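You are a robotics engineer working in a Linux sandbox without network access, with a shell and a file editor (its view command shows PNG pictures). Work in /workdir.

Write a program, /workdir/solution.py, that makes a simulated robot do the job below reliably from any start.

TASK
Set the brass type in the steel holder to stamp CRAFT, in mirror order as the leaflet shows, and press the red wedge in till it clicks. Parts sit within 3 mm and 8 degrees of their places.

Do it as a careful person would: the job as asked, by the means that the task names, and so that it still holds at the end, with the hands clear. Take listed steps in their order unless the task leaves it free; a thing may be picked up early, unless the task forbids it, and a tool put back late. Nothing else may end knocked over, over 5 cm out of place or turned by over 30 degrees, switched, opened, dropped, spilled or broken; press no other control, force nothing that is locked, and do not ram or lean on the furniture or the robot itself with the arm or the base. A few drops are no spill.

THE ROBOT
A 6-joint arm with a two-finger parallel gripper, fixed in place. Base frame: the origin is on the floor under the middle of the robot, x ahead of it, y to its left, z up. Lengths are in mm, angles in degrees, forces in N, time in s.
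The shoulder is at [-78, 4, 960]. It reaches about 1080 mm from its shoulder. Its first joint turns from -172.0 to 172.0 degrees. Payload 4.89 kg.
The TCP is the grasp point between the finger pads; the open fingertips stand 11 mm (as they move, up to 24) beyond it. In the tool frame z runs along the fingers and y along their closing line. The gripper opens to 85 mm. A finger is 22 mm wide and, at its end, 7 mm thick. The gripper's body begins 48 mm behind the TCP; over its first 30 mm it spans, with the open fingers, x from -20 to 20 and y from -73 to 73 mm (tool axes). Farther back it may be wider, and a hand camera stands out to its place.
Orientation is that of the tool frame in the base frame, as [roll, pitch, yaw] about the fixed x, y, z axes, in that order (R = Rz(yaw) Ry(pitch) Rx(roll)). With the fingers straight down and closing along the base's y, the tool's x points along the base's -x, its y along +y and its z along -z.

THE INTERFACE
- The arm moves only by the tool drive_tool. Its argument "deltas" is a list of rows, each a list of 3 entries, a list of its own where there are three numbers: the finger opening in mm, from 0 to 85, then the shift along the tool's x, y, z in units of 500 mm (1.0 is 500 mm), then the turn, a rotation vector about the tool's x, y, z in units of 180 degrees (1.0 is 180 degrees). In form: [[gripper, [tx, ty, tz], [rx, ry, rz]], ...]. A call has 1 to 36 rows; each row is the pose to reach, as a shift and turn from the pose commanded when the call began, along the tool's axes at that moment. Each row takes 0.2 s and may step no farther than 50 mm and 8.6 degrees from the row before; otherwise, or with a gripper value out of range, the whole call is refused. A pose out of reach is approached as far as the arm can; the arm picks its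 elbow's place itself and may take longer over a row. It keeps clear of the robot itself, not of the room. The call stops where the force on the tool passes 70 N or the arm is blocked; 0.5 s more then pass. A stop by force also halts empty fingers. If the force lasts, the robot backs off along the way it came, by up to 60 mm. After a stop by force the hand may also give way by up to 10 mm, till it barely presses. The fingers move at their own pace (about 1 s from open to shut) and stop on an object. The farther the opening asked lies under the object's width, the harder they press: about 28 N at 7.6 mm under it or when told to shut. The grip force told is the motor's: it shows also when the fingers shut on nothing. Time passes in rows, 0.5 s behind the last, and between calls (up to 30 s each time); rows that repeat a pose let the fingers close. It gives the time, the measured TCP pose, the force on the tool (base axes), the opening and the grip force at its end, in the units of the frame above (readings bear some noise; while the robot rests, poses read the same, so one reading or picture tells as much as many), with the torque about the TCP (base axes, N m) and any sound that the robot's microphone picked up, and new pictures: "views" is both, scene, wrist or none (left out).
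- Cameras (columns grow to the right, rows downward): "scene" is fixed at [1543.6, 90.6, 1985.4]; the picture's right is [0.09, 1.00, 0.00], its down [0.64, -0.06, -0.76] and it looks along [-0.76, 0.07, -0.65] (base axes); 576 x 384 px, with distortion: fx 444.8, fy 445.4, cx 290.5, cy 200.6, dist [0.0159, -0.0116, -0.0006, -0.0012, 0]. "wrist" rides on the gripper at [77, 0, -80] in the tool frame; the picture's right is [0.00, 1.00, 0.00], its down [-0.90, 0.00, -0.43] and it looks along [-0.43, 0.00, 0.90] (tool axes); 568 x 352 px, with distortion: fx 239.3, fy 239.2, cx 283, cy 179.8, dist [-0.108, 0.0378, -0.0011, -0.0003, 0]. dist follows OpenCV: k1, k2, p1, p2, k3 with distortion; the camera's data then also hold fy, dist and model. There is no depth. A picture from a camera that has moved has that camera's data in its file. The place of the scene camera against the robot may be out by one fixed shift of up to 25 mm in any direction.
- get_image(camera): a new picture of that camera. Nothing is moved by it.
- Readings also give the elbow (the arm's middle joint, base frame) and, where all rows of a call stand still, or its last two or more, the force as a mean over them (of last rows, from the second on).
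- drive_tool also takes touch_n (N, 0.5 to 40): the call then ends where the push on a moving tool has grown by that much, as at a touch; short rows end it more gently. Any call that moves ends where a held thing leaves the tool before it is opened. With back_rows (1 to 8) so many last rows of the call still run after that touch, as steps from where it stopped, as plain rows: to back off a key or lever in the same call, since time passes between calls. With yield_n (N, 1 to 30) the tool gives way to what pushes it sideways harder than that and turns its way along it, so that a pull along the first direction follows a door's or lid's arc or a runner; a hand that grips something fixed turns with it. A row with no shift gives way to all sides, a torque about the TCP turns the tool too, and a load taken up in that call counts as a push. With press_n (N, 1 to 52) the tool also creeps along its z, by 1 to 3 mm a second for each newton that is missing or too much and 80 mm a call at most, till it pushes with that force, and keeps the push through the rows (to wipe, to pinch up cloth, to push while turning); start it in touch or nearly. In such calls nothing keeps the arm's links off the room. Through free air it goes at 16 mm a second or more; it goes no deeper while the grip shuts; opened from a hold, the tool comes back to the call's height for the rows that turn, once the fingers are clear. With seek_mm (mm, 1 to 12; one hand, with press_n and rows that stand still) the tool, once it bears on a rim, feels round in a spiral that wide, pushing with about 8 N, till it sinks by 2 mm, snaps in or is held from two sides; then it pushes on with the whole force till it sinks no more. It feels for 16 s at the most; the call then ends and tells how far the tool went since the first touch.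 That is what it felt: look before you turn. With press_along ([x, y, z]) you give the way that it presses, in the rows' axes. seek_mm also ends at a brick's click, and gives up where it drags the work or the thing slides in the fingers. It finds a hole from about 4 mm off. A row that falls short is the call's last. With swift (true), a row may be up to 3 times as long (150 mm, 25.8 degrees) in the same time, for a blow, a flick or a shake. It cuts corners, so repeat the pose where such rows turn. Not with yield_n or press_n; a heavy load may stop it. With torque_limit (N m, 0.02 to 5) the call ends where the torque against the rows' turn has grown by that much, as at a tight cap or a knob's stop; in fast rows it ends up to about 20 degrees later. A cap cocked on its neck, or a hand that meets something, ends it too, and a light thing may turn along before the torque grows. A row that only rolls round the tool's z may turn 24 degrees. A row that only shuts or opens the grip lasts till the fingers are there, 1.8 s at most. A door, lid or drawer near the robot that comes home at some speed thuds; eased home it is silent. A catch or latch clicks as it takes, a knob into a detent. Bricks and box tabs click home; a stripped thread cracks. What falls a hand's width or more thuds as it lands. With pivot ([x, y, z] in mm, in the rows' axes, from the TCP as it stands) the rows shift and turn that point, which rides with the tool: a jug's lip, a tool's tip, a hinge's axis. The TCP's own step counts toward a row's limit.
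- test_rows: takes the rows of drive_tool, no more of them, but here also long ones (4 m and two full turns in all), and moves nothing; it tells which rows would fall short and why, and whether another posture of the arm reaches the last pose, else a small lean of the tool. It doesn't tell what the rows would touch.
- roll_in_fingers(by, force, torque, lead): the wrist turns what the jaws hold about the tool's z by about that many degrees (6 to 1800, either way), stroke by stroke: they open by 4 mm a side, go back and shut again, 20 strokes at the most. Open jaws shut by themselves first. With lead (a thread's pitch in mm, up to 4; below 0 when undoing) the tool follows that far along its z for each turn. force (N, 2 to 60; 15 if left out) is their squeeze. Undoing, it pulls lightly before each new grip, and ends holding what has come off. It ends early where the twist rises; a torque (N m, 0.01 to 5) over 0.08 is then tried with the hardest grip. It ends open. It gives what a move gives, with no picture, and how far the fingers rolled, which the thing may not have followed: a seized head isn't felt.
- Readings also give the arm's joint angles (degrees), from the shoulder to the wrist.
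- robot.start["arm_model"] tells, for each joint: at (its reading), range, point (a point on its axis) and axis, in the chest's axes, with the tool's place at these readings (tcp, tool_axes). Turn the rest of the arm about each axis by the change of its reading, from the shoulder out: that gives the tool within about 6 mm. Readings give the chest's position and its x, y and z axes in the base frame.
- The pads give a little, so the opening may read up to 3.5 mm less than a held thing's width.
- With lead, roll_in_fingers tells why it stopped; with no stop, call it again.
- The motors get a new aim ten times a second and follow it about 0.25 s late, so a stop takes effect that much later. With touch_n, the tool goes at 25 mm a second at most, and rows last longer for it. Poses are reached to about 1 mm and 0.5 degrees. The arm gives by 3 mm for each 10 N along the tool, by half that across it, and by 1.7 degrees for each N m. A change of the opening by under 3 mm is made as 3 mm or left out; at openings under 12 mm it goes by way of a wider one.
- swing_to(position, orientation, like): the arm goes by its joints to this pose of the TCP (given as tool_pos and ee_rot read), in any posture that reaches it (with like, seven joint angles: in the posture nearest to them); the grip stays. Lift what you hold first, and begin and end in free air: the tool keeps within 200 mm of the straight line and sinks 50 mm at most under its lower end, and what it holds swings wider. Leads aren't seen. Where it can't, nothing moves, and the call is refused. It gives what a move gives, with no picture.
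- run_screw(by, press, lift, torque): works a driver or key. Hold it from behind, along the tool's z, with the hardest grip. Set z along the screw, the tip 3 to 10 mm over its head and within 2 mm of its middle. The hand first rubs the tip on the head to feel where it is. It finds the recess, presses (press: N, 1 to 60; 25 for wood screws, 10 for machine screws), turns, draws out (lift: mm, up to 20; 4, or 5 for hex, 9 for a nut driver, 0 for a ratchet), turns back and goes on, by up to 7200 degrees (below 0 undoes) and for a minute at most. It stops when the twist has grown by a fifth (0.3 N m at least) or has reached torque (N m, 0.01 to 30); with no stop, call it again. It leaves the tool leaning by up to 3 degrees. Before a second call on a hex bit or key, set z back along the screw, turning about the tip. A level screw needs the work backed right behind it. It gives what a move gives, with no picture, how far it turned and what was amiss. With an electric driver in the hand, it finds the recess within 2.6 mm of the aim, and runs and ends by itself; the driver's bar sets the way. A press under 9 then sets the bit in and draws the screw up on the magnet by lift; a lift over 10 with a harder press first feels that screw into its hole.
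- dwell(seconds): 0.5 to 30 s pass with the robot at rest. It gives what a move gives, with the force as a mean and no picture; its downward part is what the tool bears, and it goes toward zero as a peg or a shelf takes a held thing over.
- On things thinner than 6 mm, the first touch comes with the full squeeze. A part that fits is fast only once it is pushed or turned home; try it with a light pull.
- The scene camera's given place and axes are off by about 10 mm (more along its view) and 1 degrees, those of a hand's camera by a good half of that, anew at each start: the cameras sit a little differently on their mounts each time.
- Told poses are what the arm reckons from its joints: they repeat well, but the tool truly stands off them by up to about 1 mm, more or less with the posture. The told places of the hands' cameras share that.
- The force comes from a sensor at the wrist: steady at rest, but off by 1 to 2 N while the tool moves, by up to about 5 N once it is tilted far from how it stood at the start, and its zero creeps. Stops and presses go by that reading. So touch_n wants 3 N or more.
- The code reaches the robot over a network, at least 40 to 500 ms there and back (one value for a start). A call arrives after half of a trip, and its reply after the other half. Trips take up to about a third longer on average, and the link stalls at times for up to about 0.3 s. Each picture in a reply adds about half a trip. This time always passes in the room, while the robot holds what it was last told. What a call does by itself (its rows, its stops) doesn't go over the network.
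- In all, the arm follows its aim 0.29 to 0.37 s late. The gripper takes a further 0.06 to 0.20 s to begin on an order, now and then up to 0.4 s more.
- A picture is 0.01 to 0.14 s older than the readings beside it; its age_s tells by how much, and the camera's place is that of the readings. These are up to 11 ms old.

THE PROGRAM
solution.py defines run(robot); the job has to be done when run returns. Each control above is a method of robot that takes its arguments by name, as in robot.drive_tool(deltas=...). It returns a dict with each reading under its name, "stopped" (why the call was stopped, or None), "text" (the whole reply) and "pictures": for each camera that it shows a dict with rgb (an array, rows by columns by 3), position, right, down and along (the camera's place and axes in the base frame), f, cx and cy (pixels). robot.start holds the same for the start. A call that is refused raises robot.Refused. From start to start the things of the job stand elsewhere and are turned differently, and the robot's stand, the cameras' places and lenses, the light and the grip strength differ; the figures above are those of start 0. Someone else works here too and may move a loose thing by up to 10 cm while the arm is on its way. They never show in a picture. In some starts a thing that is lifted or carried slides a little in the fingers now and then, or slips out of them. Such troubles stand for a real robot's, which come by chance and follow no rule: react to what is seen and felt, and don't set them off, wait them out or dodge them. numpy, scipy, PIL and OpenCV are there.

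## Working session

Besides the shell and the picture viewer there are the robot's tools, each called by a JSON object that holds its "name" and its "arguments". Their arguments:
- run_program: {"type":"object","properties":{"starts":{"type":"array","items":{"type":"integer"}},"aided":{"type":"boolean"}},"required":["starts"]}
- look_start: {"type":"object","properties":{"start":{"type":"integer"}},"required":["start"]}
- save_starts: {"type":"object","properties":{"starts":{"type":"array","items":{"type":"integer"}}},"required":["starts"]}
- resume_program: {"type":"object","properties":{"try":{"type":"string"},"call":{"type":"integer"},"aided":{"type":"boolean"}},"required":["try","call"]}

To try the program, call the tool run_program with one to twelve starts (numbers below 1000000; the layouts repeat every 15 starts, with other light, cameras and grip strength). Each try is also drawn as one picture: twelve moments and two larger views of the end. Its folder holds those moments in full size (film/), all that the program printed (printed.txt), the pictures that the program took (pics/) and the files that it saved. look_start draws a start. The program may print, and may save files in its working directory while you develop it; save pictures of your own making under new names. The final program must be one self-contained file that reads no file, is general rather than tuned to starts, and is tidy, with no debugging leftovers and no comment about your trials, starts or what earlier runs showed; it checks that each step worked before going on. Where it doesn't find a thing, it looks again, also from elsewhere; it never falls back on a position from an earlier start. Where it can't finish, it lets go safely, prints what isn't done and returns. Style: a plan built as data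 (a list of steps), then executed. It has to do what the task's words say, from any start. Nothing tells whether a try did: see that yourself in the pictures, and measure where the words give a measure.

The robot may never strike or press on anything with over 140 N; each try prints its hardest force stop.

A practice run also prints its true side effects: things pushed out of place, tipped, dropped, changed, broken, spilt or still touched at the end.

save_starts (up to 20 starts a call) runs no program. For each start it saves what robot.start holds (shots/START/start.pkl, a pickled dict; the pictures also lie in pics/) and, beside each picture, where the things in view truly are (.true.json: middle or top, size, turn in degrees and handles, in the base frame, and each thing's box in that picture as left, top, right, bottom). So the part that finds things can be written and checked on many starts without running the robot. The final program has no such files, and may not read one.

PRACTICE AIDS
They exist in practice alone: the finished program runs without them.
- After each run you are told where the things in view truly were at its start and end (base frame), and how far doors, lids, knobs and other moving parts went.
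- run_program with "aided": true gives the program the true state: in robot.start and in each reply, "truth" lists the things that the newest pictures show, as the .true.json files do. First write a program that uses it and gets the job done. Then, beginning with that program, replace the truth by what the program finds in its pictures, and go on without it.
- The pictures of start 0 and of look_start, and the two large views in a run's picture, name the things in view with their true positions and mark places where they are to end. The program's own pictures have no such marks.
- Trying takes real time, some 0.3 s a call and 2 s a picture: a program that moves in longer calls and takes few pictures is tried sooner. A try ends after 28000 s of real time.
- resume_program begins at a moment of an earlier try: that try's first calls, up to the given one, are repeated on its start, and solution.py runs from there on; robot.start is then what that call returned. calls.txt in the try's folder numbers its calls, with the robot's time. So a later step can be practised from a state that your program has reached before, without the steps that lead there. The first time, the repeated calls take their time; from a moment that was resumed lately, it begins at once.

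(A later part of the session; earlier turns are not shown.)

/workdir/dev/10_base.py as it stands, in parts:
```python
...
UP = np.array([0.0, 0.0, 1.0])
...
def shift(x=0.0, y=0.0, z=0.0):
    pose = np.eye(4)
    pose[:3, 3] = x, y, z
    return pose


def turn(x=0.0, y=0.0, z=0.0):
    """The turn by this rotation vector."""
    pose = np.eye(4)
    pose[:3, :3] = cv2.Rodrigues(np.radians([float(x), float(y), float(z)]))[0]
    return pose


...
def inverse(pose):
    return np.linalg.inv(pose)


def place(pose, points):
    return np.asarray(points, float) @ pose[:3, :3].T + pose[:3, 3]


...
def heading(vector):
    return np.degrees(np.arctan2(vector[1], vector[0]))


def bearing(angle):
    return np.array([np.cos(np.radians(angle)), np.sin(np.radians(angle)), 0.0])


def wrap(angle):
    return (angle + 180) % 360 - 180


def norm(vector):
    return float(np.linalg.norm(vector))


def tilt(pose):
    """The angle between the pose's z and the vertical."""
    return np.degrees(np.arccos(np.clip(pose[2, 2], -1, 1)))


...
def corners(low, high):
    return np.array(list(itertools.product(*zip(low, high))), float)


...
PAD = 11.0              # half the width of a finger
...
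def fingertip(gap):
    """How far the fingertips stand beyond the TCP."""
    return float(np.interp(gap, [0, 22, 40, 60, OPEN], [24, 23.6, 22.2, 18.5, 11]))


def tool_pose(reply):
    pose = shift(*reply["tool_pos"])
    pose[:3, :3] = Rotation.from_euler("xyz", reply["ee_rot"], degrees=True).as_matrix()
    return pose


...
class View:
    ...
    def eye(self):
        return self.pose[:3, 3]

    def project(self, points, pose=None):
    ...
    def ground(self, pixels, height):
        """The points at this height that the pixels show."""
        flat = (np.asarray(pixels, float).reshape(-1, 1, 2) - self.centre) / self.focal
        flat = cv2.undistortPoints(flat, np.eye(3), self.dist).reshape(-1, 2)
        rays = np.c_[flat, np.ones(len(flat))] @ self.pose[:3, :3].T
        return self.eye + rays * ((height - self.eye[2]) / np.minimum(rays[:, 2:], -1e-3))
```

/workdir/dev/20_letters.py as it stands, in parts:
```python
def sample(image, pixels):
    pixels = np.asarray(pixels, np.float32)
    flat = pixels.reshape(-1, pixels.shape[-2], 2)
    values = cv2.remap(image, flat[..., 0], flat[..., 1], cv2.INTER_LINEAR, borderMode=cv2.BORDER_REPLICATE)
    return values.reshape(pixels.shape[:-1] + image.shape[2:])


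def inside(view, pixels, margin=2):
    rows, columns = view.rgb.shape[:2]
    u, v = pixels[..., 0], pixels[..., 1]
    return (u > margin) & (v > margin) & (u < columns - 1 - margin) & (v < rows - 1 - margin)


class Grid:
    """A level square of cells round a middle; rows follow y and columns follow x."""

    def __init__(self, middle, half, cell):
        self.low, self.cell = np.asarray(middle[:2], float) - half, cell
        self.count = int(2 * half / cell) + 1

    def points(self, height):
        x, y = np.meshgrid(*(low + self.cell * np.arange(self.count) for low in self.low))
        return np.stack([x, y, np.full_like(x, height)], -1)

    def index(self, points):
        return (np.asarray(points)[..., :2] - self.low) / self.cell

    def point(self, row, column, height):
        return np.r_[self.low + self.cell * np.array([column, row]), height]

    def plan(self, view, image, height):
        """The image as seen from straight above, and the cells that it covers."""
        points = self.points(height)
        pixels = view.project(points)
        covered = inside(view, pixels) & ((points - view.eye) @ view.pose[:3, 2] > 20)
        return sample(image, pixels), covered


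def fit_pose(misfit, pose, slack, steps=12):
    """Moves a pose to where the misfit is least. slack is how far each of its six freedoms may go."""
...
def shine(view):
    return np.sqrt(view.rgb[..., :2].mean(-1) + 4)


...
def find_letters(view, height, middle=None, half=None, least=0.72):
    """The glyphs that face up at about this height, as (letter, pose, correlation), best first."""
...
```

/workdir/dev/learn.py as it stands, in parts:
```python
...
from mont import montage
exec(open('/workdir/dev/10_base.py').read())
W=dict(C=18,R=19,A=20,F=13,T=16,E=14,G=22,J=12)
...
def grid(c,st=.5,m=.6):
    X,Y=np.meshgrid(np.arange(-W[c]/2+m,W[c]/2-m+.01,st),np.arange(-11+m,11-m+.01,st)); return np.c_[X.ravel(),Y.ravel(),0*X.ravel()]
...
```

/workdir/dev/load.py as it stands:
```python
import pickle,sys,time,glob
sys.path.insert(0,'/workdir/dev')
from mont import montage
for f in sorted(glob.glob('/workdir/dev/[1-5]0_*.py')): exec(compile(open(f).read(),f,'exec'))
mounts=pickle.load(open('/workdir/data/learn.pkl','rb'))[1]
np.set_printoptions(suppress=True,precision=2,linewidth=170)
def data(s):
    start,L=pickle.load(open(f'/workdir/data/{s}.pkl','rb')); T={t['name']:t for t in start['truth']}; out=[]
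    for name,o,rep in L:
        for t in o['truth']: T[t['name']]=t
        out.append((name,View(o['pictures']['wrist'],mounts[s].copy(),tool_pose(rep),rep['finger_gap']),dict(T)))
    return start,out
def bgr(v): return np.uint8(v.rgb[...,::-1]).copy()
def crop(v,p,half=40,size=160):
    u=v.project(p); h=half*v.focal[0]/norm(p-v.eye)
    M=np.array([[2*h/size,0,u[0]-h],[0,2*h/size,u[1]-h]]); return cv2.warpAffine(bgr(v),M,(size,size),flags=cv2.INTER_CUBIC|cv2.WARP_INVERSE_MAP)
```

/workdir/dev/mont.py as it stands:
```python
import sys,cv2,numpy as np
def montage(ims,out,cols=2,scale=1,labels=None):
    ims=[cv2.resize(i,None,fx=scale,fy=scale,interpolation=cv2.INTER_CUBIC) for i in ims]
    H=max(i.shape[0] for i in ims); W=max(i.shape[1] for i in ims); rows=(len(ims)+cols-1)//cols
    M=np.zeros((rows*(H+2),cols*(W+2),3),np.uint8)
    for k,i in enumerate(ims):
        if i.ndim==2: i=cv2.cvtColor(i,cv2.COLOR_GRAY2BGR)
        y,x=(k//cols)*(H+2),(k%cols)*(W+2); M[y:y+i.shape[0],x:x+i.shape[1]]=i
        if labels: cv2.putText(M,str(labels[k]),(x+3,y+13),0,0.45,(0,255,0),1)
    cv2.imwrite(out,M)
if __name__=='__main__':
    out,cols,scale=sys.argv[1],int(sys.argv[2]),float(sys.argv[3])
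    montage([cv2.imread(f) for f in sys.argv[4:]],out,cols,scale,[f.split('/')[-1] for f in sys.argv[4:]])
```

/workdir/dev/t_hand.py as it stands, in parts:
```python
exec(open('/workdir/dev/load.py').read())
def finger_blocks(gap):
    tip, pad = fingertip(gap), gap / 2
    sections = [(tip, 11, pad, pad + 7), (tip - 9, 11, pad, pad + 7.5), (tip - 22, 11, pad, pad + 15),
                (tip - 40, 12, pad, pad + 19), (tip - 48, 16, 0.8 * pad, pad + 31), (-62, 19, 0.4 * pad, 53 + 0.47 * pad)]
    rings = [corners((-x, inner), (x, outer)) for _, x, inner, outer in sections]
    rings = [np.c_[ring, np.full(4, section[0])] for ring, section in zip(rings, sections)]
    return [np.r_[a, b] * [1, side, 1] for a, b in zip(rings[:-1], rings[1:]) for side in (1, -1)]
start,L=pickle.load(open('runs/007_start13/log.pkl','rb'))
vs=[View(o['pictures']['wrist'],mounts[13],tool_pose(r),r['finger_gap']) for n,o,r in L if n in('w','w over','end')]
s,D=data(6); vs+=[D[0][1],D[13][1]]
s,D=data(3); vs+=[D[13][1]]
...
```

View /workdir/pics/m.png

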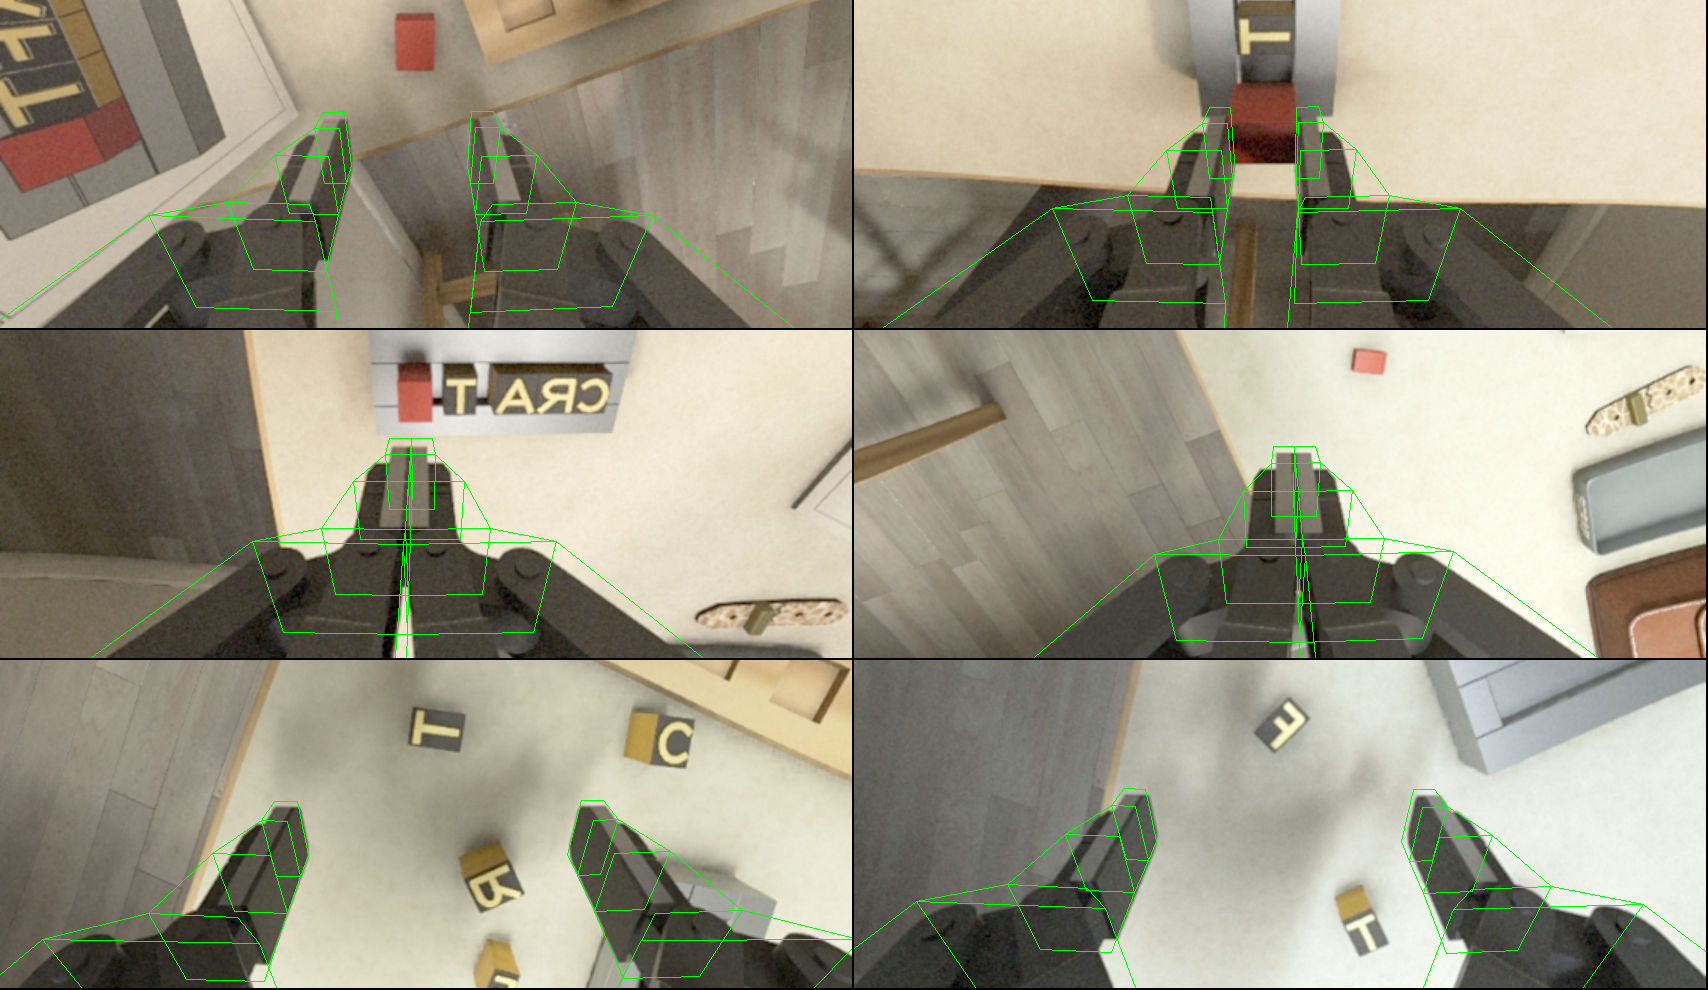

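```bash
cd /workdir && python - <<'E'
s=open('dev/10_base.py').read()
s=s.replace('''def tool_pose(reply):''','''def finger_blocks(gap):
    """The fingers and their links as convex blocks in the tool frame."""
    tip, pad = fingertip(gap), gap / 2
    cuts = [(tip, PAD, pad, pad + 7), (tip - 9, PAD, pad, pad + 7.5), (tip - 22, PAD, pad, pad + 15),
            (tip - 40, 12, pad, pad + 19), (tip - 48, 16, 0.8 * pad, pad + 31), (-62, 19, 0.4 * pad, 53 + pad / 2)]
    rings = [corners((-x, inner, z), (x, outer, z))[::2] for z, x, inner, outer in cuts]
    return [np.r_[a, b] * [1, side, 1] for a, b in zip(rings, rings[1:]) for side in (1, -1)]


def tool_pose(reply):''')
s+='''
    def shown(self):
        """1 where the picture shows the room, 0 at its border and where it shows the hand."""
        mask = np.zeros(self.rgb.shape[:2], np.uint8)
        mask[3:-3, 3:-3] = 1
        for block in finger_blocks(self.gap) if self.tool is not None else []:
            cv2.fillConvexPoly(mask, cv2.convexHull(np.int32(self.project(place(self.tool, block)))), 0)
        return np.float32(mask)
'''
open('dev/10_base.py','w').write(s)
s=open('dev/20_letters.py').read()
i=s.index('def inside('); j=s.index('class Grid')
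s=s[:i]+s[j:]
s=s.replace("covered = inside(view, pixels) & ((points","covered = (sample(view.shown(), pixels) > 0.5) & ((points")
open('dev/20_letters.py','w').write(s)
E
cat > dev/30_relief.py <<'E'


# ---------------------------------------------------------------- the bench

def relief(left, right):
    """Points on the edges that two pictures, taken side by side at one height, both show."""
    baseline, focal = right.eye - left.eye, left.focal[0]
    u, v = np.meshgrid(np.arange(-480.0, 260), np.arange(-340.0, 340))
    rays = place(turn(z=heading(baseline)), np.stack([u / focal, v / focal, -np.ones_like(u)], -1))
    images, masks = [], []
    for view in (left, right):
        pixels = view.project(view.eye + rays)
        images.append(np.uint8(15 * sample(shine(view), pixels)))
        masks.append(cv2.erode(sample(view.shown(), pixels), np.ones((13, 13))) > 0.5)
    matcher = cv2.StereoSGBM_create(16, 192, 7, 400, 3000, disp12MaxDiff=1, uniquenessRatio=15,
                                    speckleWindowSize=150, speckleRange=1)
    disparity = matcher.compute(*images) / 16
    edge = cv2.blur(np.abs(cv2.Sobel(np.float32(images[0]), -1, 1, 0)) / 8, (3, 3)) > 3.5
    rows, columns = np.nonzero(edge & masks[0] & (disparity > 16))
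    disparity = disparity[rows, columns]
    columns_right = np.int32(np.round(columns - disparity))
    windows = [np.lib.stride_tricks.sliding_window_view(np.pad(image, 5), (11, 11)) for image in images]
    a, b = (np.float32(w[rows, c]).reshape(-1, 121) for w, c in zip(windows, (columns, columns_right)))
    a, b = a - a.mean(1, keepdims=True), b - b.mean(1, keepdims=True)
    alike = (a * b).sum(1) > 0.8 * np.sqrt((a * a).sum(1) * (b * b).sum(1))
    points = left.eye + rays[rows, columns] * (focal * norm(baseline) / disparity)[:, None]
    return points[alike & masks[1][rows, columns_right]]
E
cat > dev/t_relief.py <<'E'
exec(open('/workdir/dev/load.py').read())
ims=[]
for s in (0,1,5,6,9,12):
    start,D=data(s); t0=time.time()
    P=np.concatenate([relief(D[i][1],D[i+1][1]) for i in range(0,6,2)])
    T=D[5][2]; mid=np.mean([t['centre'] for n,t in T.items() if 'type' in n],0)
    g=Grid(mid,560,2); M=np.full((g.count,g.count),-100.); ij=np.int32(np.round(g.index(P))); ok=((ij>=0)&(ij<g.count)).all(1)
    np.maximum.at(M,(ij[ok,1],ij[ok,0]),P[ok,2]-740)
    h,e=np.histogram(P[:,2],np.arange(500,1000,4)); 
    for _,v,_ in D: v.mount[:]=0
    P0=np.concatenate([relief(D[i][1],D[i+1][1]) for i in range(0,6,2)]); h0,e=np.histogram(P0[:,2],np.arange(500,1000,4))
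    print(s,len(P),e[ndimage.gaussian_filter1d(h*1.,2).argmax()],len(P0),e[ndimage.gaussian_filter1d(h0*1.,2).argmax()],time.time()-t0)
    im=cv2.applyColorMap(np.uint8(np.sqrt(np.clip((M+5)/280,0,1))*255),cv2.COLORMAP_TURBO); im[M<-50]=0; ims.append(im[::-1])
montage(ims,'pics/m.png',3,1)
E
python dev/t_relief.py
```

```text
0 49711 748 51077 752 1.5397844314575195
1 46589 748 43411 748 1.4790263175964355
5 49536 748 45777 756 1.3225278854370117
6 48234 748 48472 756 1.283848524093628
9 38428 748 39991 740 1.2678415775299072
12 43870 752 44836 744 1.4320638179779053
```

View /workdir/pics/m.png

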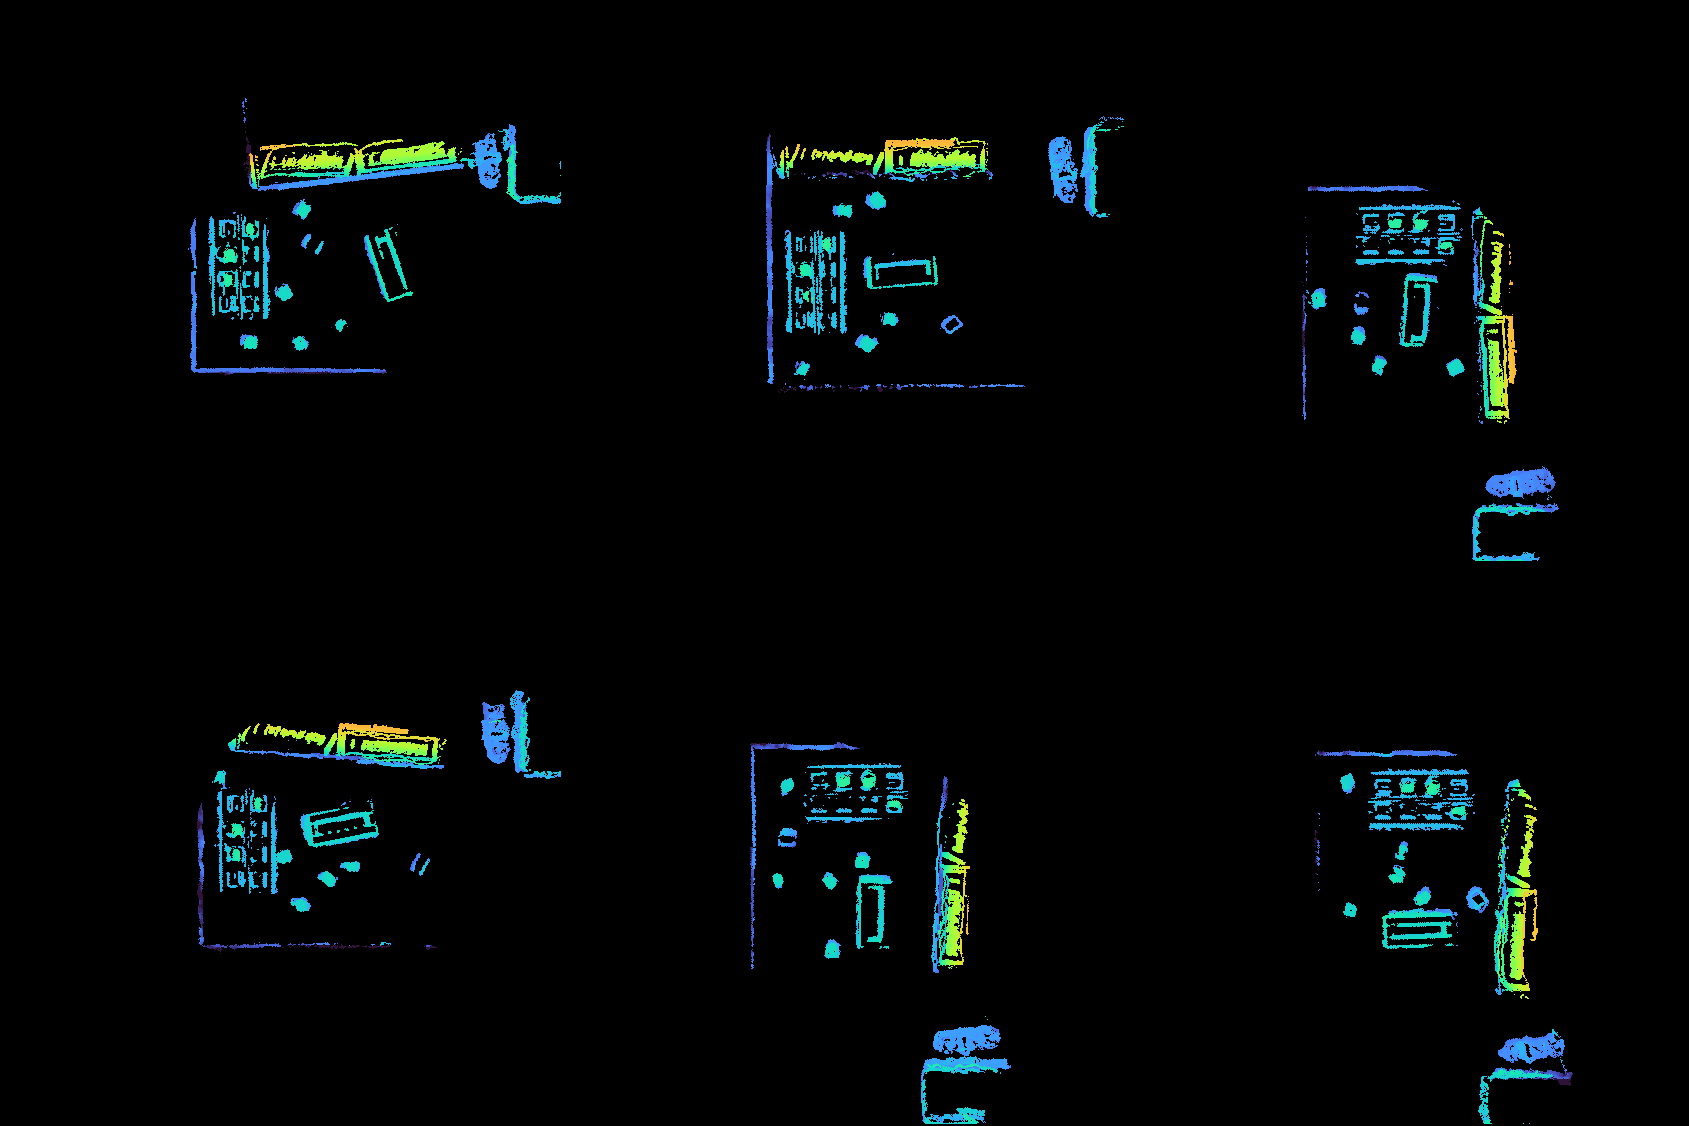

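```bash
cd /workdir && cat > dev/t_col.py <<'E'
exec(open('/workdir/dev/load.py').read())
def q(a):
    a=np.array(a); r=a[:,1]/(a[:,0]+6); b=a[:,2]/(a[:,1]+6)
    return 'R%3.0f-%3.0f g/r %.2f-%.2f b/g %.2f-%.2f'%(*np.percentile(a[:,0],[3,97]),*np.percentile(r,[3,97]),*np.percentile(b,[3,97]))
for s in range(15):
    start,D=data(s); C={k:[] for k in('red','brass','board','bench')}
    for name,v,T in D:
        if name=='survey': continue
        sh=v.shown(); im=cv2.blur(v.rgb,(3,3))
        def add(k,P):
            uv=v.project(np.array(P)); ok=sample(sh,uv)>.5; C[k]+=list(sample(im,uv)[ok])
        if name=='wedge': add('red',[np.array(T['locking wedge']['centre'])+d for d in corners((-3,-3,-3),(3,3,3))])
        if name.startswith('letter'): 
            t=T[name]; add('bench',[np.array(t['centre'])+[0,0,-12]+30*bearing(a) for a in range(0,360,45)])
        for n,t in T.items():
            if n.startswith('letter') and n[7] in 'craft' and norm(v.eye-t['centre'])<260:
                P=shift(*t['centre'])@turn(z=t['yaw'])
                for ax in (0,1):
                    for sg in (1,-1):
                        p=np.zeros(3); p[ax]=sg*t['size'][ax]/2; p[2]=-1; e=place(inverse(P),v.eye)-p
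                        if e[ax]*sg/norm(e)>.45: add('brass',[place(P,p)])
        if 'type board' in T and norm(v.eye-T['type board']['centre'])<330:
            t=T['type board']; add('board',place(shift(*t['centre'])@turn(z=t['yaw']),[[0,y,7] for y in range(-90,90,10)]))
    print(s,' | '.join(k[:3]+' '+q(c) for k,c in C.items() if c))
E
python dev/t_col.py
```

```text
0 red R 45-175 g/r 0.21-0.33 b/g 0.33-0.69 | bra R108-195 g/r 0.62-0.65 b/g 0.22-0.29 | boa R144-254 g/r 0.70-0.79 b/g 0.55-0.60 | ben R 69-220 g/r 0.81-0.89 b/g 0.65-0.75
1 red R 46-103 g/r 0.21-0.35 b/g 0.41-0.72 | bra R 60-179 g/r 0.65-0.71 b/g 0.23-0.33 | boa R 83-239 g/r 0.73-0.82 b/g 0.56-0.69 | ben R 57-206 g/r 0.86-0.95 b/g 0.73-0.86
2 red R 40-132 g/r 0.22-0.34 b/g 0.33-0.69 | bra R 76-196 g/r 0.61-0.69 b/g 0.17-0.30 | boa R133-243 g/r 0.73-0.84 b/g 0.57-0.66 | ben R 59-220 g/r 0.79-0.93 b/g 0.66-0.82
3 red R 56-112 g/r 0.24-0.30 b/g 0.45-0.71 | bra R 74-198 g/r 0.66-0.74 b/g 0.23-0.36 | boa R137-219 g/r 0.80-0.86 b/g 0.64-0.70 | ben R 72-190 g/r 0.88-0.98 b/g 0.72-0.87
4 red R 44-170 g/r 0.22-0.31 b/g 0.35-0.68 | bra R 95-202 g/r 0.65-0.73 b/g 0.21-0.31 | boa R116-225 g/r 0.73-0.87 b/g 0.54-0.67 | ben R 73-209 g/r 0.83-0.97 b/g 0.64-0.85
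5 red R 52- 98 g/r 0.21-0.32 b/g 0.35-0.65 | bra R103-175 g/r 0.62-0.65 b/g 0.20-0.29 | boa R127-209 g/r 0.69-0.76 b/g 0.54-0.61 | ben R 39-217 g/r 0.67-0.90 b/g 0.52-0.78
6 red R 45-133 g/r 0.23-0.42 b/g 0.32-0.75 | bra R 81-168 g/r 0.64-0.70 b/g 0.21-0.30 | boa R 92-205 g/r 0.73-0.82 b/g 0.53-0.62 | ben R 69-165 g/r 0.77-0.94 b/g 0.59-0.77
7 red R 26-136 g/r 0.14-0.35 b/g 0.18-0.70 | bra R 67-142 g/r 0.57-0.65 b/g 0.14-0.28 | boa R104-200 g/r 0.69-0.75 b/g 0.54-0.64 | ben R 28-171 g/r 0.67-0.88 b/g 0.54-0.77
8 red R 44-141 g/r 0.22-0.36 b/g 0.32-0.72 | bra R 85-141 g/r 0.65-0.69 b/g 0.21-0.30 | boa R127-189 g/r 0.73-0.78 b/g 0.55-0.62 | ben R 61-174 g/r 0.81-0.92 b/g 0.62-0.77
9 red R 40-149 g/r 0.19-0.35 b/g 0.31-0.76 | bra R 81-188 g/r 0.62-0.68 b/g 0.24-0.33 | boa R129-202 g/r 0.71-0.82 b/g 0.59-0.67 | ben R 40-177 g/r 0.77-0.91 b/g 0.64-0.82
10 red R 74- 86 g/r 0.22-0.29 b/g 0.45-0.60 | bra R 34-148 g/r 0.60-0.68 b/g 0.21-0.40 | boa R 96-204 g/r 0.72-0.78 b/g 0.53-0.62 | ben R 72-172 g/r 0.84-0.91 b/g 0.67-0.77
11 red R 45- 92 g/r 0.19-0.28 b/g 0.34-0.62 | bra R 83-149 g/r 0.66-0.71 b/g 0.21-0.34 | boa R126-202 g/r 0.76-0.84 b/g 0.58-0.69 | ben R 69-216 g/r 0.70-0.97 b/g 0.53-0.89
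12 red R 58-163 g/r 0.23-0.34 b/g 0.41-0.76 | bra R 85-128 g/r 0.63-0.67 b/g 0.23-0.30 | boa R116-188 g/r 0.72-0.77 b/g 0.56-0.66 | ben R 53-165 g/r 0.80-0.91 b/g 0.66-0.80
13 red R 46-179 g/r 0.23-0.32 b/g 0.33-0.70 | bra R105-193 g/r 0.61-0.72 b/g 0.22-0.50 | boa R128-221 g/r 0.67-0.77 b/g 0.52-0.63 | ben R112-242 g/r 0.81-0.90 b/g 0.68-0.82
14 red R 37-131 g/r 0.18-0.30 b/g 0.30-0.69 | bra R 82-167 g/r 0.59-0.64 b/g 0.19-0.31 | boa R107-210 g/r 0.66-0.74 b/g 0.53-0.61 | ben R 66-198 g/r 0.77-0.87 b/g 0.66-0.78
```

```bash
cd /workdir && python - <<'E'
s=open('dev/10_base.py').read()
i=s.index('    def shown(self):')
s=s[:i]+'''    def shown(self, blocks=()):
        """1 where the picture shows the room, 0 at its border, on the hand and on these convex blocks."""
        mask = np.zeros(self.rgb.shape[:2], np.uint8)
        mask[3:-3, 3:-3] = 1
        hand = [] if self.tool is None else [place(self.tool, block) for block in finger_blocks(self.gap)]
        for block in hand + list(blocks):
            cv2.fillConvexPoly(mask, cv2.convexHull(np.int32(self.project(block))), 0)
        return np.float32(mask)
'''
open('dev/10_base.py','w').write(s)
E
rm -f dev/30_relief.py.bak; mv dev/30_relief.py dev/40_relief.py
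cat > dev/30_holder.py <<'E'


# ---------------------------------------------------------------- the holder
# Its frame lies in the middle of its top, with x along the slot towards the word's first letter.

HOLDER = np.array([131.0, 60.0, 24.0])
SLOT_LENGTH, SLOT_DEPTH, SEAM = 103.0, 10.0, 11.9


@functools.lru_cache(maxsize=None)
def holder_edges():
    """Points on the lines of the holder's top, their normals, and whether each is a seam or an outline."""
    x, y = HOLDER[:2] / 2
    lines = [(0, y, x - 3, False), (1, x, y - 3, False), (0, SEAM, x - 3, True), (1, SLOT_LENGTH / 2 + 0.6, 9, True)]
    edges = [(np.roll([along, side * offset], axis), np.roll([0, side], axis), seam)
             for axis, offset, half, seam in lines for side in (1, -1) for along in np.linspace(-half, half, int(half / 2))]
    points, normals, seams = map(np.array, zip(*edges))
    return np.c_[points, np.zeros(len(edges))], np.c_[normals, np.zeros(len(edges))], seams


def find_holders(views, height, grid):
    """Likely poses of the holder with its top at this height, best first."""
    tensor, count = np.zeros((grid.count, grid.count, 3), np.float32), 0
    for view in views:
        image, covered = grid.plan(view, cv2.GaussianBlur(np.sqrt(view.rgb + 4), (0, 0), 0.7), height)
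        covered = cv2.erode(np.uint8(covered), np.ones((5, 5)))
        gx, gy = cv2.Sobel(image, -1, 1, 0) / 8, cv2.Sobel(image, -1, 0, 1) / 8
        moments = np.stack([(gx * gx).mean(-1), (gx * gy).mean(-1), (gy * gy).mean(-1)], -1)
        moments = cv2.GaussianBlur(moments, (0, 0), 0.8)
        tensor += moments / (moments[..., :1] + moments[..., 2:] + 0.03) * covered[..., None]
        count = count + covered
    tensor /= np.maximum(count, 1.5)[..., None]
    points, normals, seams = holder_edges()
    kinds = 2 * seams + (normals[:, 0] != 0)
    patch, yaws, scores = Grid((0, 0), 40 * grid.cell, grid.cell), np.arange(0, 180, 4), []
    for yaw in yaws:
        c, s = bearing(2 * yaw)[:2]
        lengthwise = -c * (tensor[..., 0] - tensor[..., 2]) - 2 * s * tensor[..., 1]
        score = 1
        for kind, sign, weight in ((0, 1, 0.35), (1, -1, 0.2), (2, 1, 0.35), (3, -1, 0.1)):
            for side in (1, -1):
                chosen = points[(kinds == kind) & (normals.sum(1) == side)]
                kernel = np.zeros((patch.count, patch.count), np.float32)
                kernel[tuple(np.int32(np.round(patch.index(place(turn(z=yaw), chosen)))).T[::-1])] = 1 / len(chosen)
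                score = score * np.maximum(cv2.filter2D(np.float32(sign * lengthwise), -1, kernel), 0.03) ** (weight / 2)
        scores.append(score)
    best, found = np.max(scores, 0), []
    for _ in range(4):
        row, column = np.unravel_index(best.argmax(), best.shape)
        yaw = yaws[np.argmax([score[row, column] for score in scores])]
        found.append((shift(*grid.point(row, column, height)) @ turn(z=yaw), best[row, column]))
        cv2.circle(best, (int(column), int(row)), int(30 / grid.cell), 0, -1)
    return found


def edge_sightings(view, pose, reach, blocks):
    """The lines of the holder's top that should show, and where the picture has them: index, point and weight."""
    points, normals, seams = holder_edges()
    offsets, along = np.arange(-reach - 2, reach + 2.01, 0.25), np.cross(normals, UP)
    strips = (points[:, None, None] + normals[:, None, None] * offsets[:, None]
              + along[:, None, None] * np.arange(-2.0, 2.1)[:, None, None])
    pixels = view.project(place(pose, strips))
    profiles = sample(np.sqrt(view.rgb + 4), pixels).mean(1)
    step = np.linalg.norm(profiles[:, 11:-5] - profiles[:, 5:-11], axis=-1) / 1.7
    grey = profiles.mean(-1)
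    groove = np.minimum(grey[:, 2:-14], grey[:, 14:-2]) - grey[:, 8:-8]
    strength = ndimage.gaussian_filter1d(np.where(seams[:, None], groove, step), 1.0, axis=1)
    peaks = strength >= 0.8 * strength.max(1, keepdims=True)
    offset = (peaks * offsets[8:-8]).sum(1) / np.maximum(peaks.sum(1), 1)
    weight = np.clip(strength.max(1) / 0.5 - 0.3, 0, 1)
    index = np.flatnonzero(sample(view.shown(blocks), pixels).min((1, 2)) > 0.5)
    return index, place(pose, points + normals * offset[:, None])[index], weight[index]


def fit_holder(views, pose, blocks=()):
    """The holder's pose that fits its lines best, and the share of the lines that the pictures bear out."""
    points, normals, _ = holder_edges()
    for reach in (6, 4, 2, 1.25):
        index, seen, weight = map(np.concatenate, zip(*(edge_sightings(view, pose, reach, blocks) for view in views)))

        def errors(at):
            return ((place(inverse(at), seen) - points[index]) * normals[index]).sum(1)

        pose = fit_pose(lambda at: 4 * weight * reach * np.tanh(2 * errors(at) / reach), pose, (5, 5, 0, 0, 0, 5))
    return pose, (weight * (np.abs(errors(pose)) < 0.8)).sum() / max(len(index), 0.4 * len(points))
E
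cat > dev/t_holder.py <<'E'
exec(open('/workdir/dev/load.py').read())
for s in range(15):
    start,D=data(s); T=D[5][2]; h=T['type holder']; H=shift(*h['centre'][:2],764)@turn(z=h['yaw'])
    def err(P):
        E=inverse(H)@P; return np.array([E[0,3],E[1,3],(heading(E[:3,0])+90)%180-90])
    mid=np.mean([t['centre'] for n,t in T.items() if 'type' in n],0); t0=time.time()
    F=find_holders([d[1] for d in D[:6]],764,Grid(mid,360,2)); t1=time.time()-t0
    vs=[v for n,v,_ in D if n=='holder']; R=[fit_holder([v],F[0][0]) for v in vs]
    bad=[fit_holder([D[k][1] for k in range(6)],f[0])[1] for f in F]
    print(s,'%.1fs'%t1,err(F[0][0]).round(0),np.array([f[1] for f in F]),np.array(bad),' '.join('%s %.2f'%(err(P).round(1),q) for P,q in R))
E
python dev/t_holder.py
```

```text
0 1.6s [ 0.  1. -1.] [0.49 0.36 0.36 0.35] [0.47 0.23 0.19 0.33] [ 0.4 -0.1  0.3] 0.79 [1.3 1.1 0.3] 0.70 [0.7 1.8 0.3] 0.88 [-0.3  0.8  0.3] 0.75
1 1.6s [ 0. -0. -1.] [0.61 0.39 0.38 0.35] [0.51 0.29 0.25 0.22] [0.2 0.3 0.1] 0.92 [0.6 0.4 0.1] 0.66 [-0.1 -0.1  0.1] 0.86 [ 0.7 -0.3  0. ] 0.65
2 1.5s [-2. -2. -2.] [0.73 0.36 0.36 0.35] [0.71 0.2  0.16 0.21] [-0.8  0.3 -0.4] 0.84 [-1.4  0.3 -0.3] 0.68 [-1.1  0.2 -0.5] 0.86 [-0.8 -0.1 -0.4] 0.72
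3 1.5s [0. 3. 0.] [0.59 0.38 0.36 0.36] [0.57 0.36 0.21 0.22] [ 0.8  0.2 -0.1] 0.90 [-0.1  0.4 -0. ] 0.73 [ 0.1 -0.3 -0.1] 0.88 [ 1.  -0.5 -0.1] 0.63
4 1.5s [-1.  1.  2.] [0.61 0.41 0.37 0.36] [0.6  0.3  0.24 0.33] [0.1 1.2 0.1] 0.83 [0.2 0.6 0.1] 0.74 [0.4 0.6 0.1] 0.74 [0.7 1.1 0.1] 0.65
5 1.6s [ 1.  1. -2.] [0.68 0.38 0.37 0.37] [0.75 0.22 0.24 0.15] [-0.7  0.1 -0.1] 0.93 [-0.8  0.4 -0.2] 0.68 [-0.5  0.5 -0.1] 0.89 [-0.9  0.5 -0. ] 0.61
6 1.7s [ 1. -0.  1.] [0.63 0.38 0.36 0.36] [0.73 0.41 0.3  0.24] [ 0.5  0.2 -0.1] 0.85 [ 0.4 -0.2 -0.1] 0.72 [ 0.7 -0.1 -0.1] 0.90 [ 0.4  0.2 -0. ] 0.75
7 1.8s [-1.  0.  2.] [0.61 0.39 0.39 0.35] [0.56 0.24 0.23 0.21] [-0.5 -0.2  0.4] 0.92 [-0.2  0.   0.3] 0.66 [-0.8  0.7  0.3] 0.80 [-1.2 -0.2  0.3] 0.77
8 1.8s [ 1. -2.  1.] [0.63 0.4  0.37 0.36] [0.51 0.29 0.23 0.22] [-1.  -0.8 -0.4] 0.91 [ 0.2 -1.  -0.4] 0.74 [ 0.5 -0.3 -0.4] 0.93 [ 0.3 -0.3 -0.4] 0.65
9 1.7s [-1. -2. -1.] [0.59 0.39 0.37 0.35] [0.55 0.33 0.22 0.28] [ 0.  -0.  -0.1] 0.92 [-0.1  0.  -0.1] 0.68 [ 0.3  0.  -0.2] 0.96 [ 0.2  0.1 -0.1] 0.75
10 1.7s [ 2. -1.  1.] [0.65 0.41 0.38 0.34] [0.59 0.32 0.3  0.22] [ 0.3 -0.  -0.3] 0.87 [-0.1  0.  -0.3] 0.62 [-0.2 -0.3 -0.3] 0.83 [ 0.3 -0.1 -0.3] 0.68
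11 1.7s [ 0. -1. -1.] [0.61 0.41 0.37 0.36] [0.56 0.27 0.23 0.22] [ 0.8 -1.4  0.4] 0.83 [ 2.7 -0.1  0.5] 0.67 [1.  1.1 0.4] 0.84 [0.8 0.1 0.6] 0.59
12 1.7s [-0.  1.  2.] [0.63 0.38 0.37 0.35] [0.64 0.35 0.2  0.29] [-0.5  0.4  0.1] 0.84 [-0.3  0.5  0.1] 0.71 [-0.2  0.7  0.1] 0.81 [-0.5  1.   0.1] 0.71
13 1.9s [ 1.  0. -2.] [0.7  0.36 0.35 0.35] [0.78 0.25 0.27 0.21] [-0.7  0.6 -0.2] 0.85 [-0.7  0.2 -0.1] 0.72 [ 0.   0.1 -0.1] 0.84 [-0.4  0.6 -0.1] 0.71
14 1.7s [ 0. -1. -1.] [0.68 0.41 0.37 0.35] [0.7  0.3  0.34 0.24] [-0.3 -0.7  0.1] 0.84 [-0.7 -2.   0.1] 0.67 [ 0.5 -2.7  0. ] 0.83 [ 1.1 -1.4  0.1] 0.70
```

```bash
cd /workdir && cat > dev/30_parts.py <<'E'


# ---------------------------------------------------------------- loose parts in any position
# A part's frame lies in its middle. Upright, z points up and the part goes into the slot along x.

WEDGE = "wedge"
RESTS = [turn(), turn(x=180), turn(x=90), turn(y=90)]


@dataclass
class Part:
    name: str
    pose: np.ndarray = None

    @property
    def size(self):
        return np.array([16.0, 21.0, 30.0] if self.name == WEDGE else [TYPE_WIDTH[self.name], TYPE_BODY, TYPE_HEIGHT])

    @functools.cached_property
    def shape(self):
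        """Its corners. The wedge narrows at its lower end."""
        x, y, z = self.size / 2
        if self.name == WEDGE:
            return np.r_[corners((-x, -y, 5 - z), (x, y, z)), corners((2.5 - x, -y, -z), (x - 2.5, y, -z))[::2]]
        return corners((-x, -y, -z), (x, y, z - 1))

    def foot(self, pose):
        return place(pose, self.shape)[:, 2].min()

    def resting(self, pose, height):
        return shift(z=height - self.foot(pose)) @ pose

    def colour(self, view):
        """Above 0 where a picture has this part's colour: red, or brass."""
        red, green, blue = cv2.split(cv2.GaussianBlur(view.rgb, (0, 0), 0.6))
        if self.name == WEDGE:
            return 0.5 * red - green - 3
        return np.minimum(0.44 * green - blue - 2, 3 * np.minimum(green - 0.48 * red, 0.79 * red - green))


def depth_inside(outline, pixels):
    """How far each pixel lies inside the convex hull of the outline."""
    hull = outline[cv2.convexHull(np.float32(outline), returnPoints=False).ravel()]
    edges = np.roll(hull, -1, 0) - hull
    normals = edges[:, ::-1] * [-1, 1] / (np.linalg.norm(edges, axis=1, keepdims=True) + 1e-9)
    return (normals @ pixels.T - (hull * normals).sum(1)[:, None]).min(0)


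def outline_misfit(view, part, middle, blocks=()):
    """A function of the part's pose: how the picture's colour differs from the part's, in units of its area."""
    colour, camera = part.colour(view), view.pose
    high, low = (morph(colour, np.ones((5, 5))) for morph in (cv2.dilate, cv2.erode))
    cover = np.where((high > 3) & (low < 0), (colour - low) / (high - low + 1e-6), colour > 3)
    scale = view.focal[0] / ((middle - view.eye) @ camera[:3, 2])
    pixels = view.project(middle) + scale * Grid((0, 0), 27, 1.0).points(0)[..., :2].reshape(-1, 2)
    pixels = pixels[sample(view.shown(blocks), pixels) > 0.5]
    if not len(pixels):
        return lambda at: np.zeros(0)
    seen = sample(cv2.GaussianBlur(np.float32(cover), (0, 0), 0.5 * scale), pixels)
    soft = 1.6 * scale + 1

    def misfit(at):
        outline = view.project(place(at, part.shape), camera)
        depth = depth_inside(outline, pixels)
        if part.name != WEDGE and (camera[:3, 3] - at[:3, 3]) @ at[:3, 2] > TYPE_HEIGHT / 2:
            depth = np.minimum(depth, -depth_inside(outline[1::2], pixels))
        return (np.clip(0.5 + depth / soft, 0, 1) - seen) / 22

    return misfit


def fit_outline(misfits, pose, slack):
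    """The pose that fits the part's outlines best, and the mean misfit there."""
    pose = fit_pose(lambda at: 80 * np.concatenate([misfit(at) for misfit in misfits]), pose, slack)
    return pose, np.mean([norm(misfit(pose)) ** 2 for misfit in misfits])


def guess_pose(views, part, middle, blocks=()):
    """Tries the part on each of its sides round about this point. Returns poses and misfits, best first."""
    misfits = [outline_misfit(view, part, middle, blocks) for view in views]
    fits = []
    for rest in RESTS:
        poses = [shift(*middle) @ turn(z=yaw) @ rest for yaw in range(0, 360 if tilt(rest) % 180 else 180, 15)]
        costs = np.array([sum(norm(misfit(pose)) ** 2 for misfit in misfits) for pose in poses])
        for k in np.flatnonzero((costs <= np.roll(costs, 1)) & (costs <= np.roll(costs, -1))):
            fits.append(fit_outline(misfits, poses[k], (20, 20, 20, 12, 12, 12)))
    best = min(fits, key=lambda fit: fit[1])[0]
    fits += [fit_outline(misfits, best @ turn(*half), (20, 20, 20, 12, 12, 12)) for half in ((180, 0, 0), (0, 0, 90))]
    return sorted(fits, key=lambda fit: fit[1])


def blobs(view, part, height, blocks=()):
    """The middles of the patches that have the part's colour and about its size, put at this height."""
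    mask = np.uint8(part.colour(view) > 3) & np.uint8(view.shown(blocks))
    _, _, stats, pixels = cv2.connectedComponentsWithStats(cv2.morphologyEx(mask, cv2.MORPH_OPEN, np.ones((2, 2))))
    if len(pixels) < 2:
        return []
    points = view.ground(pixels[1:], height)
    areas = stats[1:, cv2.CC_STAT_AREA] * ((points - view.eye) @ view.pose[:3, 2] / view.focal[0]) ** 2
    return list(points[(areas > 120) & (areas < 2200)])


def crossing(views, points):
    """Where the rays from the cameras through these points come closest, and by how much they miss it."""
    rays = [(point - view.eye) / norm(point - view.eye) for view, point in zip(views, points)]
    across = np.array([np.eye(3) - np.outer(ray, ray) for ray in rays])
    middle = np.linalg.solve(across.sum(0) + 1e-4 * np.eye(3), np.einsum("kij,kj->i", across, points) + 1e-4 * points[0])
    return middle, max(norm(a @ (middle - point)) for a, point in zip(across, points))


def fit_mount(sightings, height):
    """The camera's error of place, and the height of the glyphs, from (view, letter, pixel) sightings."""
    pairs = np.array([(i, j) for i, j in itertools.combinations(range(len(sightings)), 2)
                      if sightings[i][1] == sightings[j][1]])
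    mount = sightings[0][0].mount

    def residuals(values):
        mount[:] = values[:6]
        points = np.array([view.ground(pixel, values[6])[0, :2] for view, _, pixel in sightings])
        return np.r_[(points[pairs[:, 0]] - points[pairs[:, 1]]).ravel(), values[:6] / (20, 20, 20, 2, 2, 2)]

    values = np.r_[mount, height]
    for scale in (10, 3, 1):
        values = least_squares(residuals, values, loss="cauchy", f_scale=scale, diff_step=1e-4, x_scale="jac").x
    return values[6], np.median(np.abs(residuals(values)))
E
cat > dev/t_parts.py <<'E'
exec(open('/workdir/dev/load.py').read())
new={}
for s in range(15):
    start,D=data(s); m=np.zeros(6)
    for _,v,_ in D: v.mount=m
    t0=time.time(); S=[]
    for n,v,T in D:
        if n=='calib':
            for c,P,sc in find_letters(v,768,least=.8):
                t=T.get('letter %s type'%c.lower())
                if c in WORD and norm(P[:2,3]-t['centre'][:2])<40: S.append((v,c,v.project((P@FACE)[:3,3])))
    z,res=fit_mount(S,768); m1=m.copy()
    S2=[]
    for v,c,px in S:
        for c2,P,sc in find_letters(v,z,v.ground(px,z)[0],22,least=.8)[:1]: S2.append((v,c,v.project((P@FACE)[:3,3])))
    z2,res2=fit_mount(S2,z); new[s]=m.copy()
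    T=D[5][2]; h=T['type holder']; H=shift(*h['centre'][:2],z2+1)@turn(z=h['yaw'])
    E=np.array([(inverse(H)@fit_holder([v],H)[0])[:2,3] for n,v,_ in D if n=='holder'])
    print(s,len(S),'z %.1f %.1f res %.2f %.2f'%(z,z2,res,res2),m,'d',m-mounts[s],'holder spread',np.ptp(E,axis=0),'mean',E.mean(0),'%.0fs'%(time.time()-t0))
    vs=[(v,T) for n,v,T in D if n=='wedge']; t=vs[-1][1]['locking wedge']; w=Part(WEDGE); c=np.array(t['centre']); vs=[v for v,T in vs if norm(np.array(T['locking wedge']['centre'])-c)<2]
    B=[min(blobs(v,w,748),key=lambda p:norm(p-c)) for v in vs]; mid,miss=crossing(vs,B); t0=time.time()
    F=guess_pose(vs,w,mid)
    print('    wedge',len(vs),(mid-c).round(1),round(miss,1),(F[0][0][:3,3]-c).round(1),[(round(float(wrap(heading(-P[:3,2])-t['yaw']))),round(tilt(P)),round(float(abs(P[2,0])),1),round(float(q),3)) for P,q in F[:4]],'%.1fs'%(time.time()-t0))
pickle.dump(new,open('/workdir/data/mounts.pkl','wb'))
E
python dev/t_parts.py
```

```text
0 20 z 763.6 763.7 res 0.12 0.12 [ 3.88  7.2   5.95 -0.19  0.33 -0.43] d [-0.33  0.81  0.26  0.23 -0.26  0.26] holder spread [0.41 0.42] mean [0.52 0.89] 2s
    wedge 3 [ 1.9  1.2 -1.1] 0.7 [ 1.7  0.1 -0.5] [(-1, 89, 1.0, 0.009), (178, 93, 1.0, 0.017), (178, 93, 1.0, 0.017), (0, 90, 0.3, 0.024)] 0.6sTraceback (most recent call last):
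  File "/workdir/dev/t_parts.py", line 16, in <module>
    z2,res2=fit_mount(S2,z); new[s]=m.copy()
            ~~~~~~~~~^^^^^^
  File "/workdir/dev/30_parts.py", line 115, in fit_mount
    mount = sightings[0][0].mount
            ~~~~~~~~~^^^
IndexError: list index out of range
```

```bash
cd /workdir && cat > /tmp/t.py <<'E'
exec(open('/workdir/dev/load.py').read())
s=1
start,D=data(s); m=np.zeros(6)
for _,v,_ in D: v.mount=m
S=[]
for n,v,T in D:
    if n=='calib':
        for c,P,sc in find_letters(v,768,least=.8):
            t=T.get('letter %s type'%c.lower())
            if c in WORD and norm(P[:2,3]-t['centre'][:2])<40: S.append((v,c,v.project((P@FACE)[:3,3]))); print(c,P[:3,3],t['centre'],round(sc,2),v.eye)
print(fit_mount(S,768),m,mounts[s])
E
python /tmp/t.py
```

```text
A [204.7  619.82 756.5 ] [197.0, 618.0, 752.0] 0.93 [229.2 660.  912.5]
T [246.99 670.27 756.5 ] [242.0, 667.0, 752.0] 0.83 [229.2 660.  912.5]
T [243.95 671.85 756.5 ] [242.0, 667.0, 752.0] 0.96 [273.8 611.8 898.4]
A [201.56 625.19 756.5 ] [197.0, 618.0, 752.0] 0.89 [273.8 611.8 898.4]
T [236.44 669.43 756.5 ] [242.0, 667.0, 752.0] 0.96 [253.7 675.  911.9]
A [253.01 618.4  756.5 ] [260.0, 613.0, 752.0] 0.92 [253.7 675.  911.9]
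T [238.62 672.43 756.5 ] [242.0, 667.0, 752.0] 0.96 [309.2 649.2 950.4]
A [255.62 619.82 756.5 ] [260.0, 613.0, 752.0] 0.92 [309.2 649.2 950.4]
A [263.88 618.77 756.5 ] [260.0, 613.0, 752.0] 0.98 [231.7 629.4 979.4]
T [247.1  671.18 756.5 ] [242.0, 667.0, 752.0] 0.95 [231.7 629.4 979.4]
T [244.75 662.57 756.5 ] [242.0, 667.0, 752.0] 0.95 [173.9 685.6 950.2]
A [261.73 609.81 756.5 ] [260.0, 613.0, 752.0] 0.91 [173.9 685.6 950.2]
(np.float64(819.1154041678373), np.float64(1.6502905194307687)) [ 0.34  8.17 79.37 13.01  1.22 -0.02] [ 2.67 -4.25 -4.38  0.16  0.54 -0.44]
```

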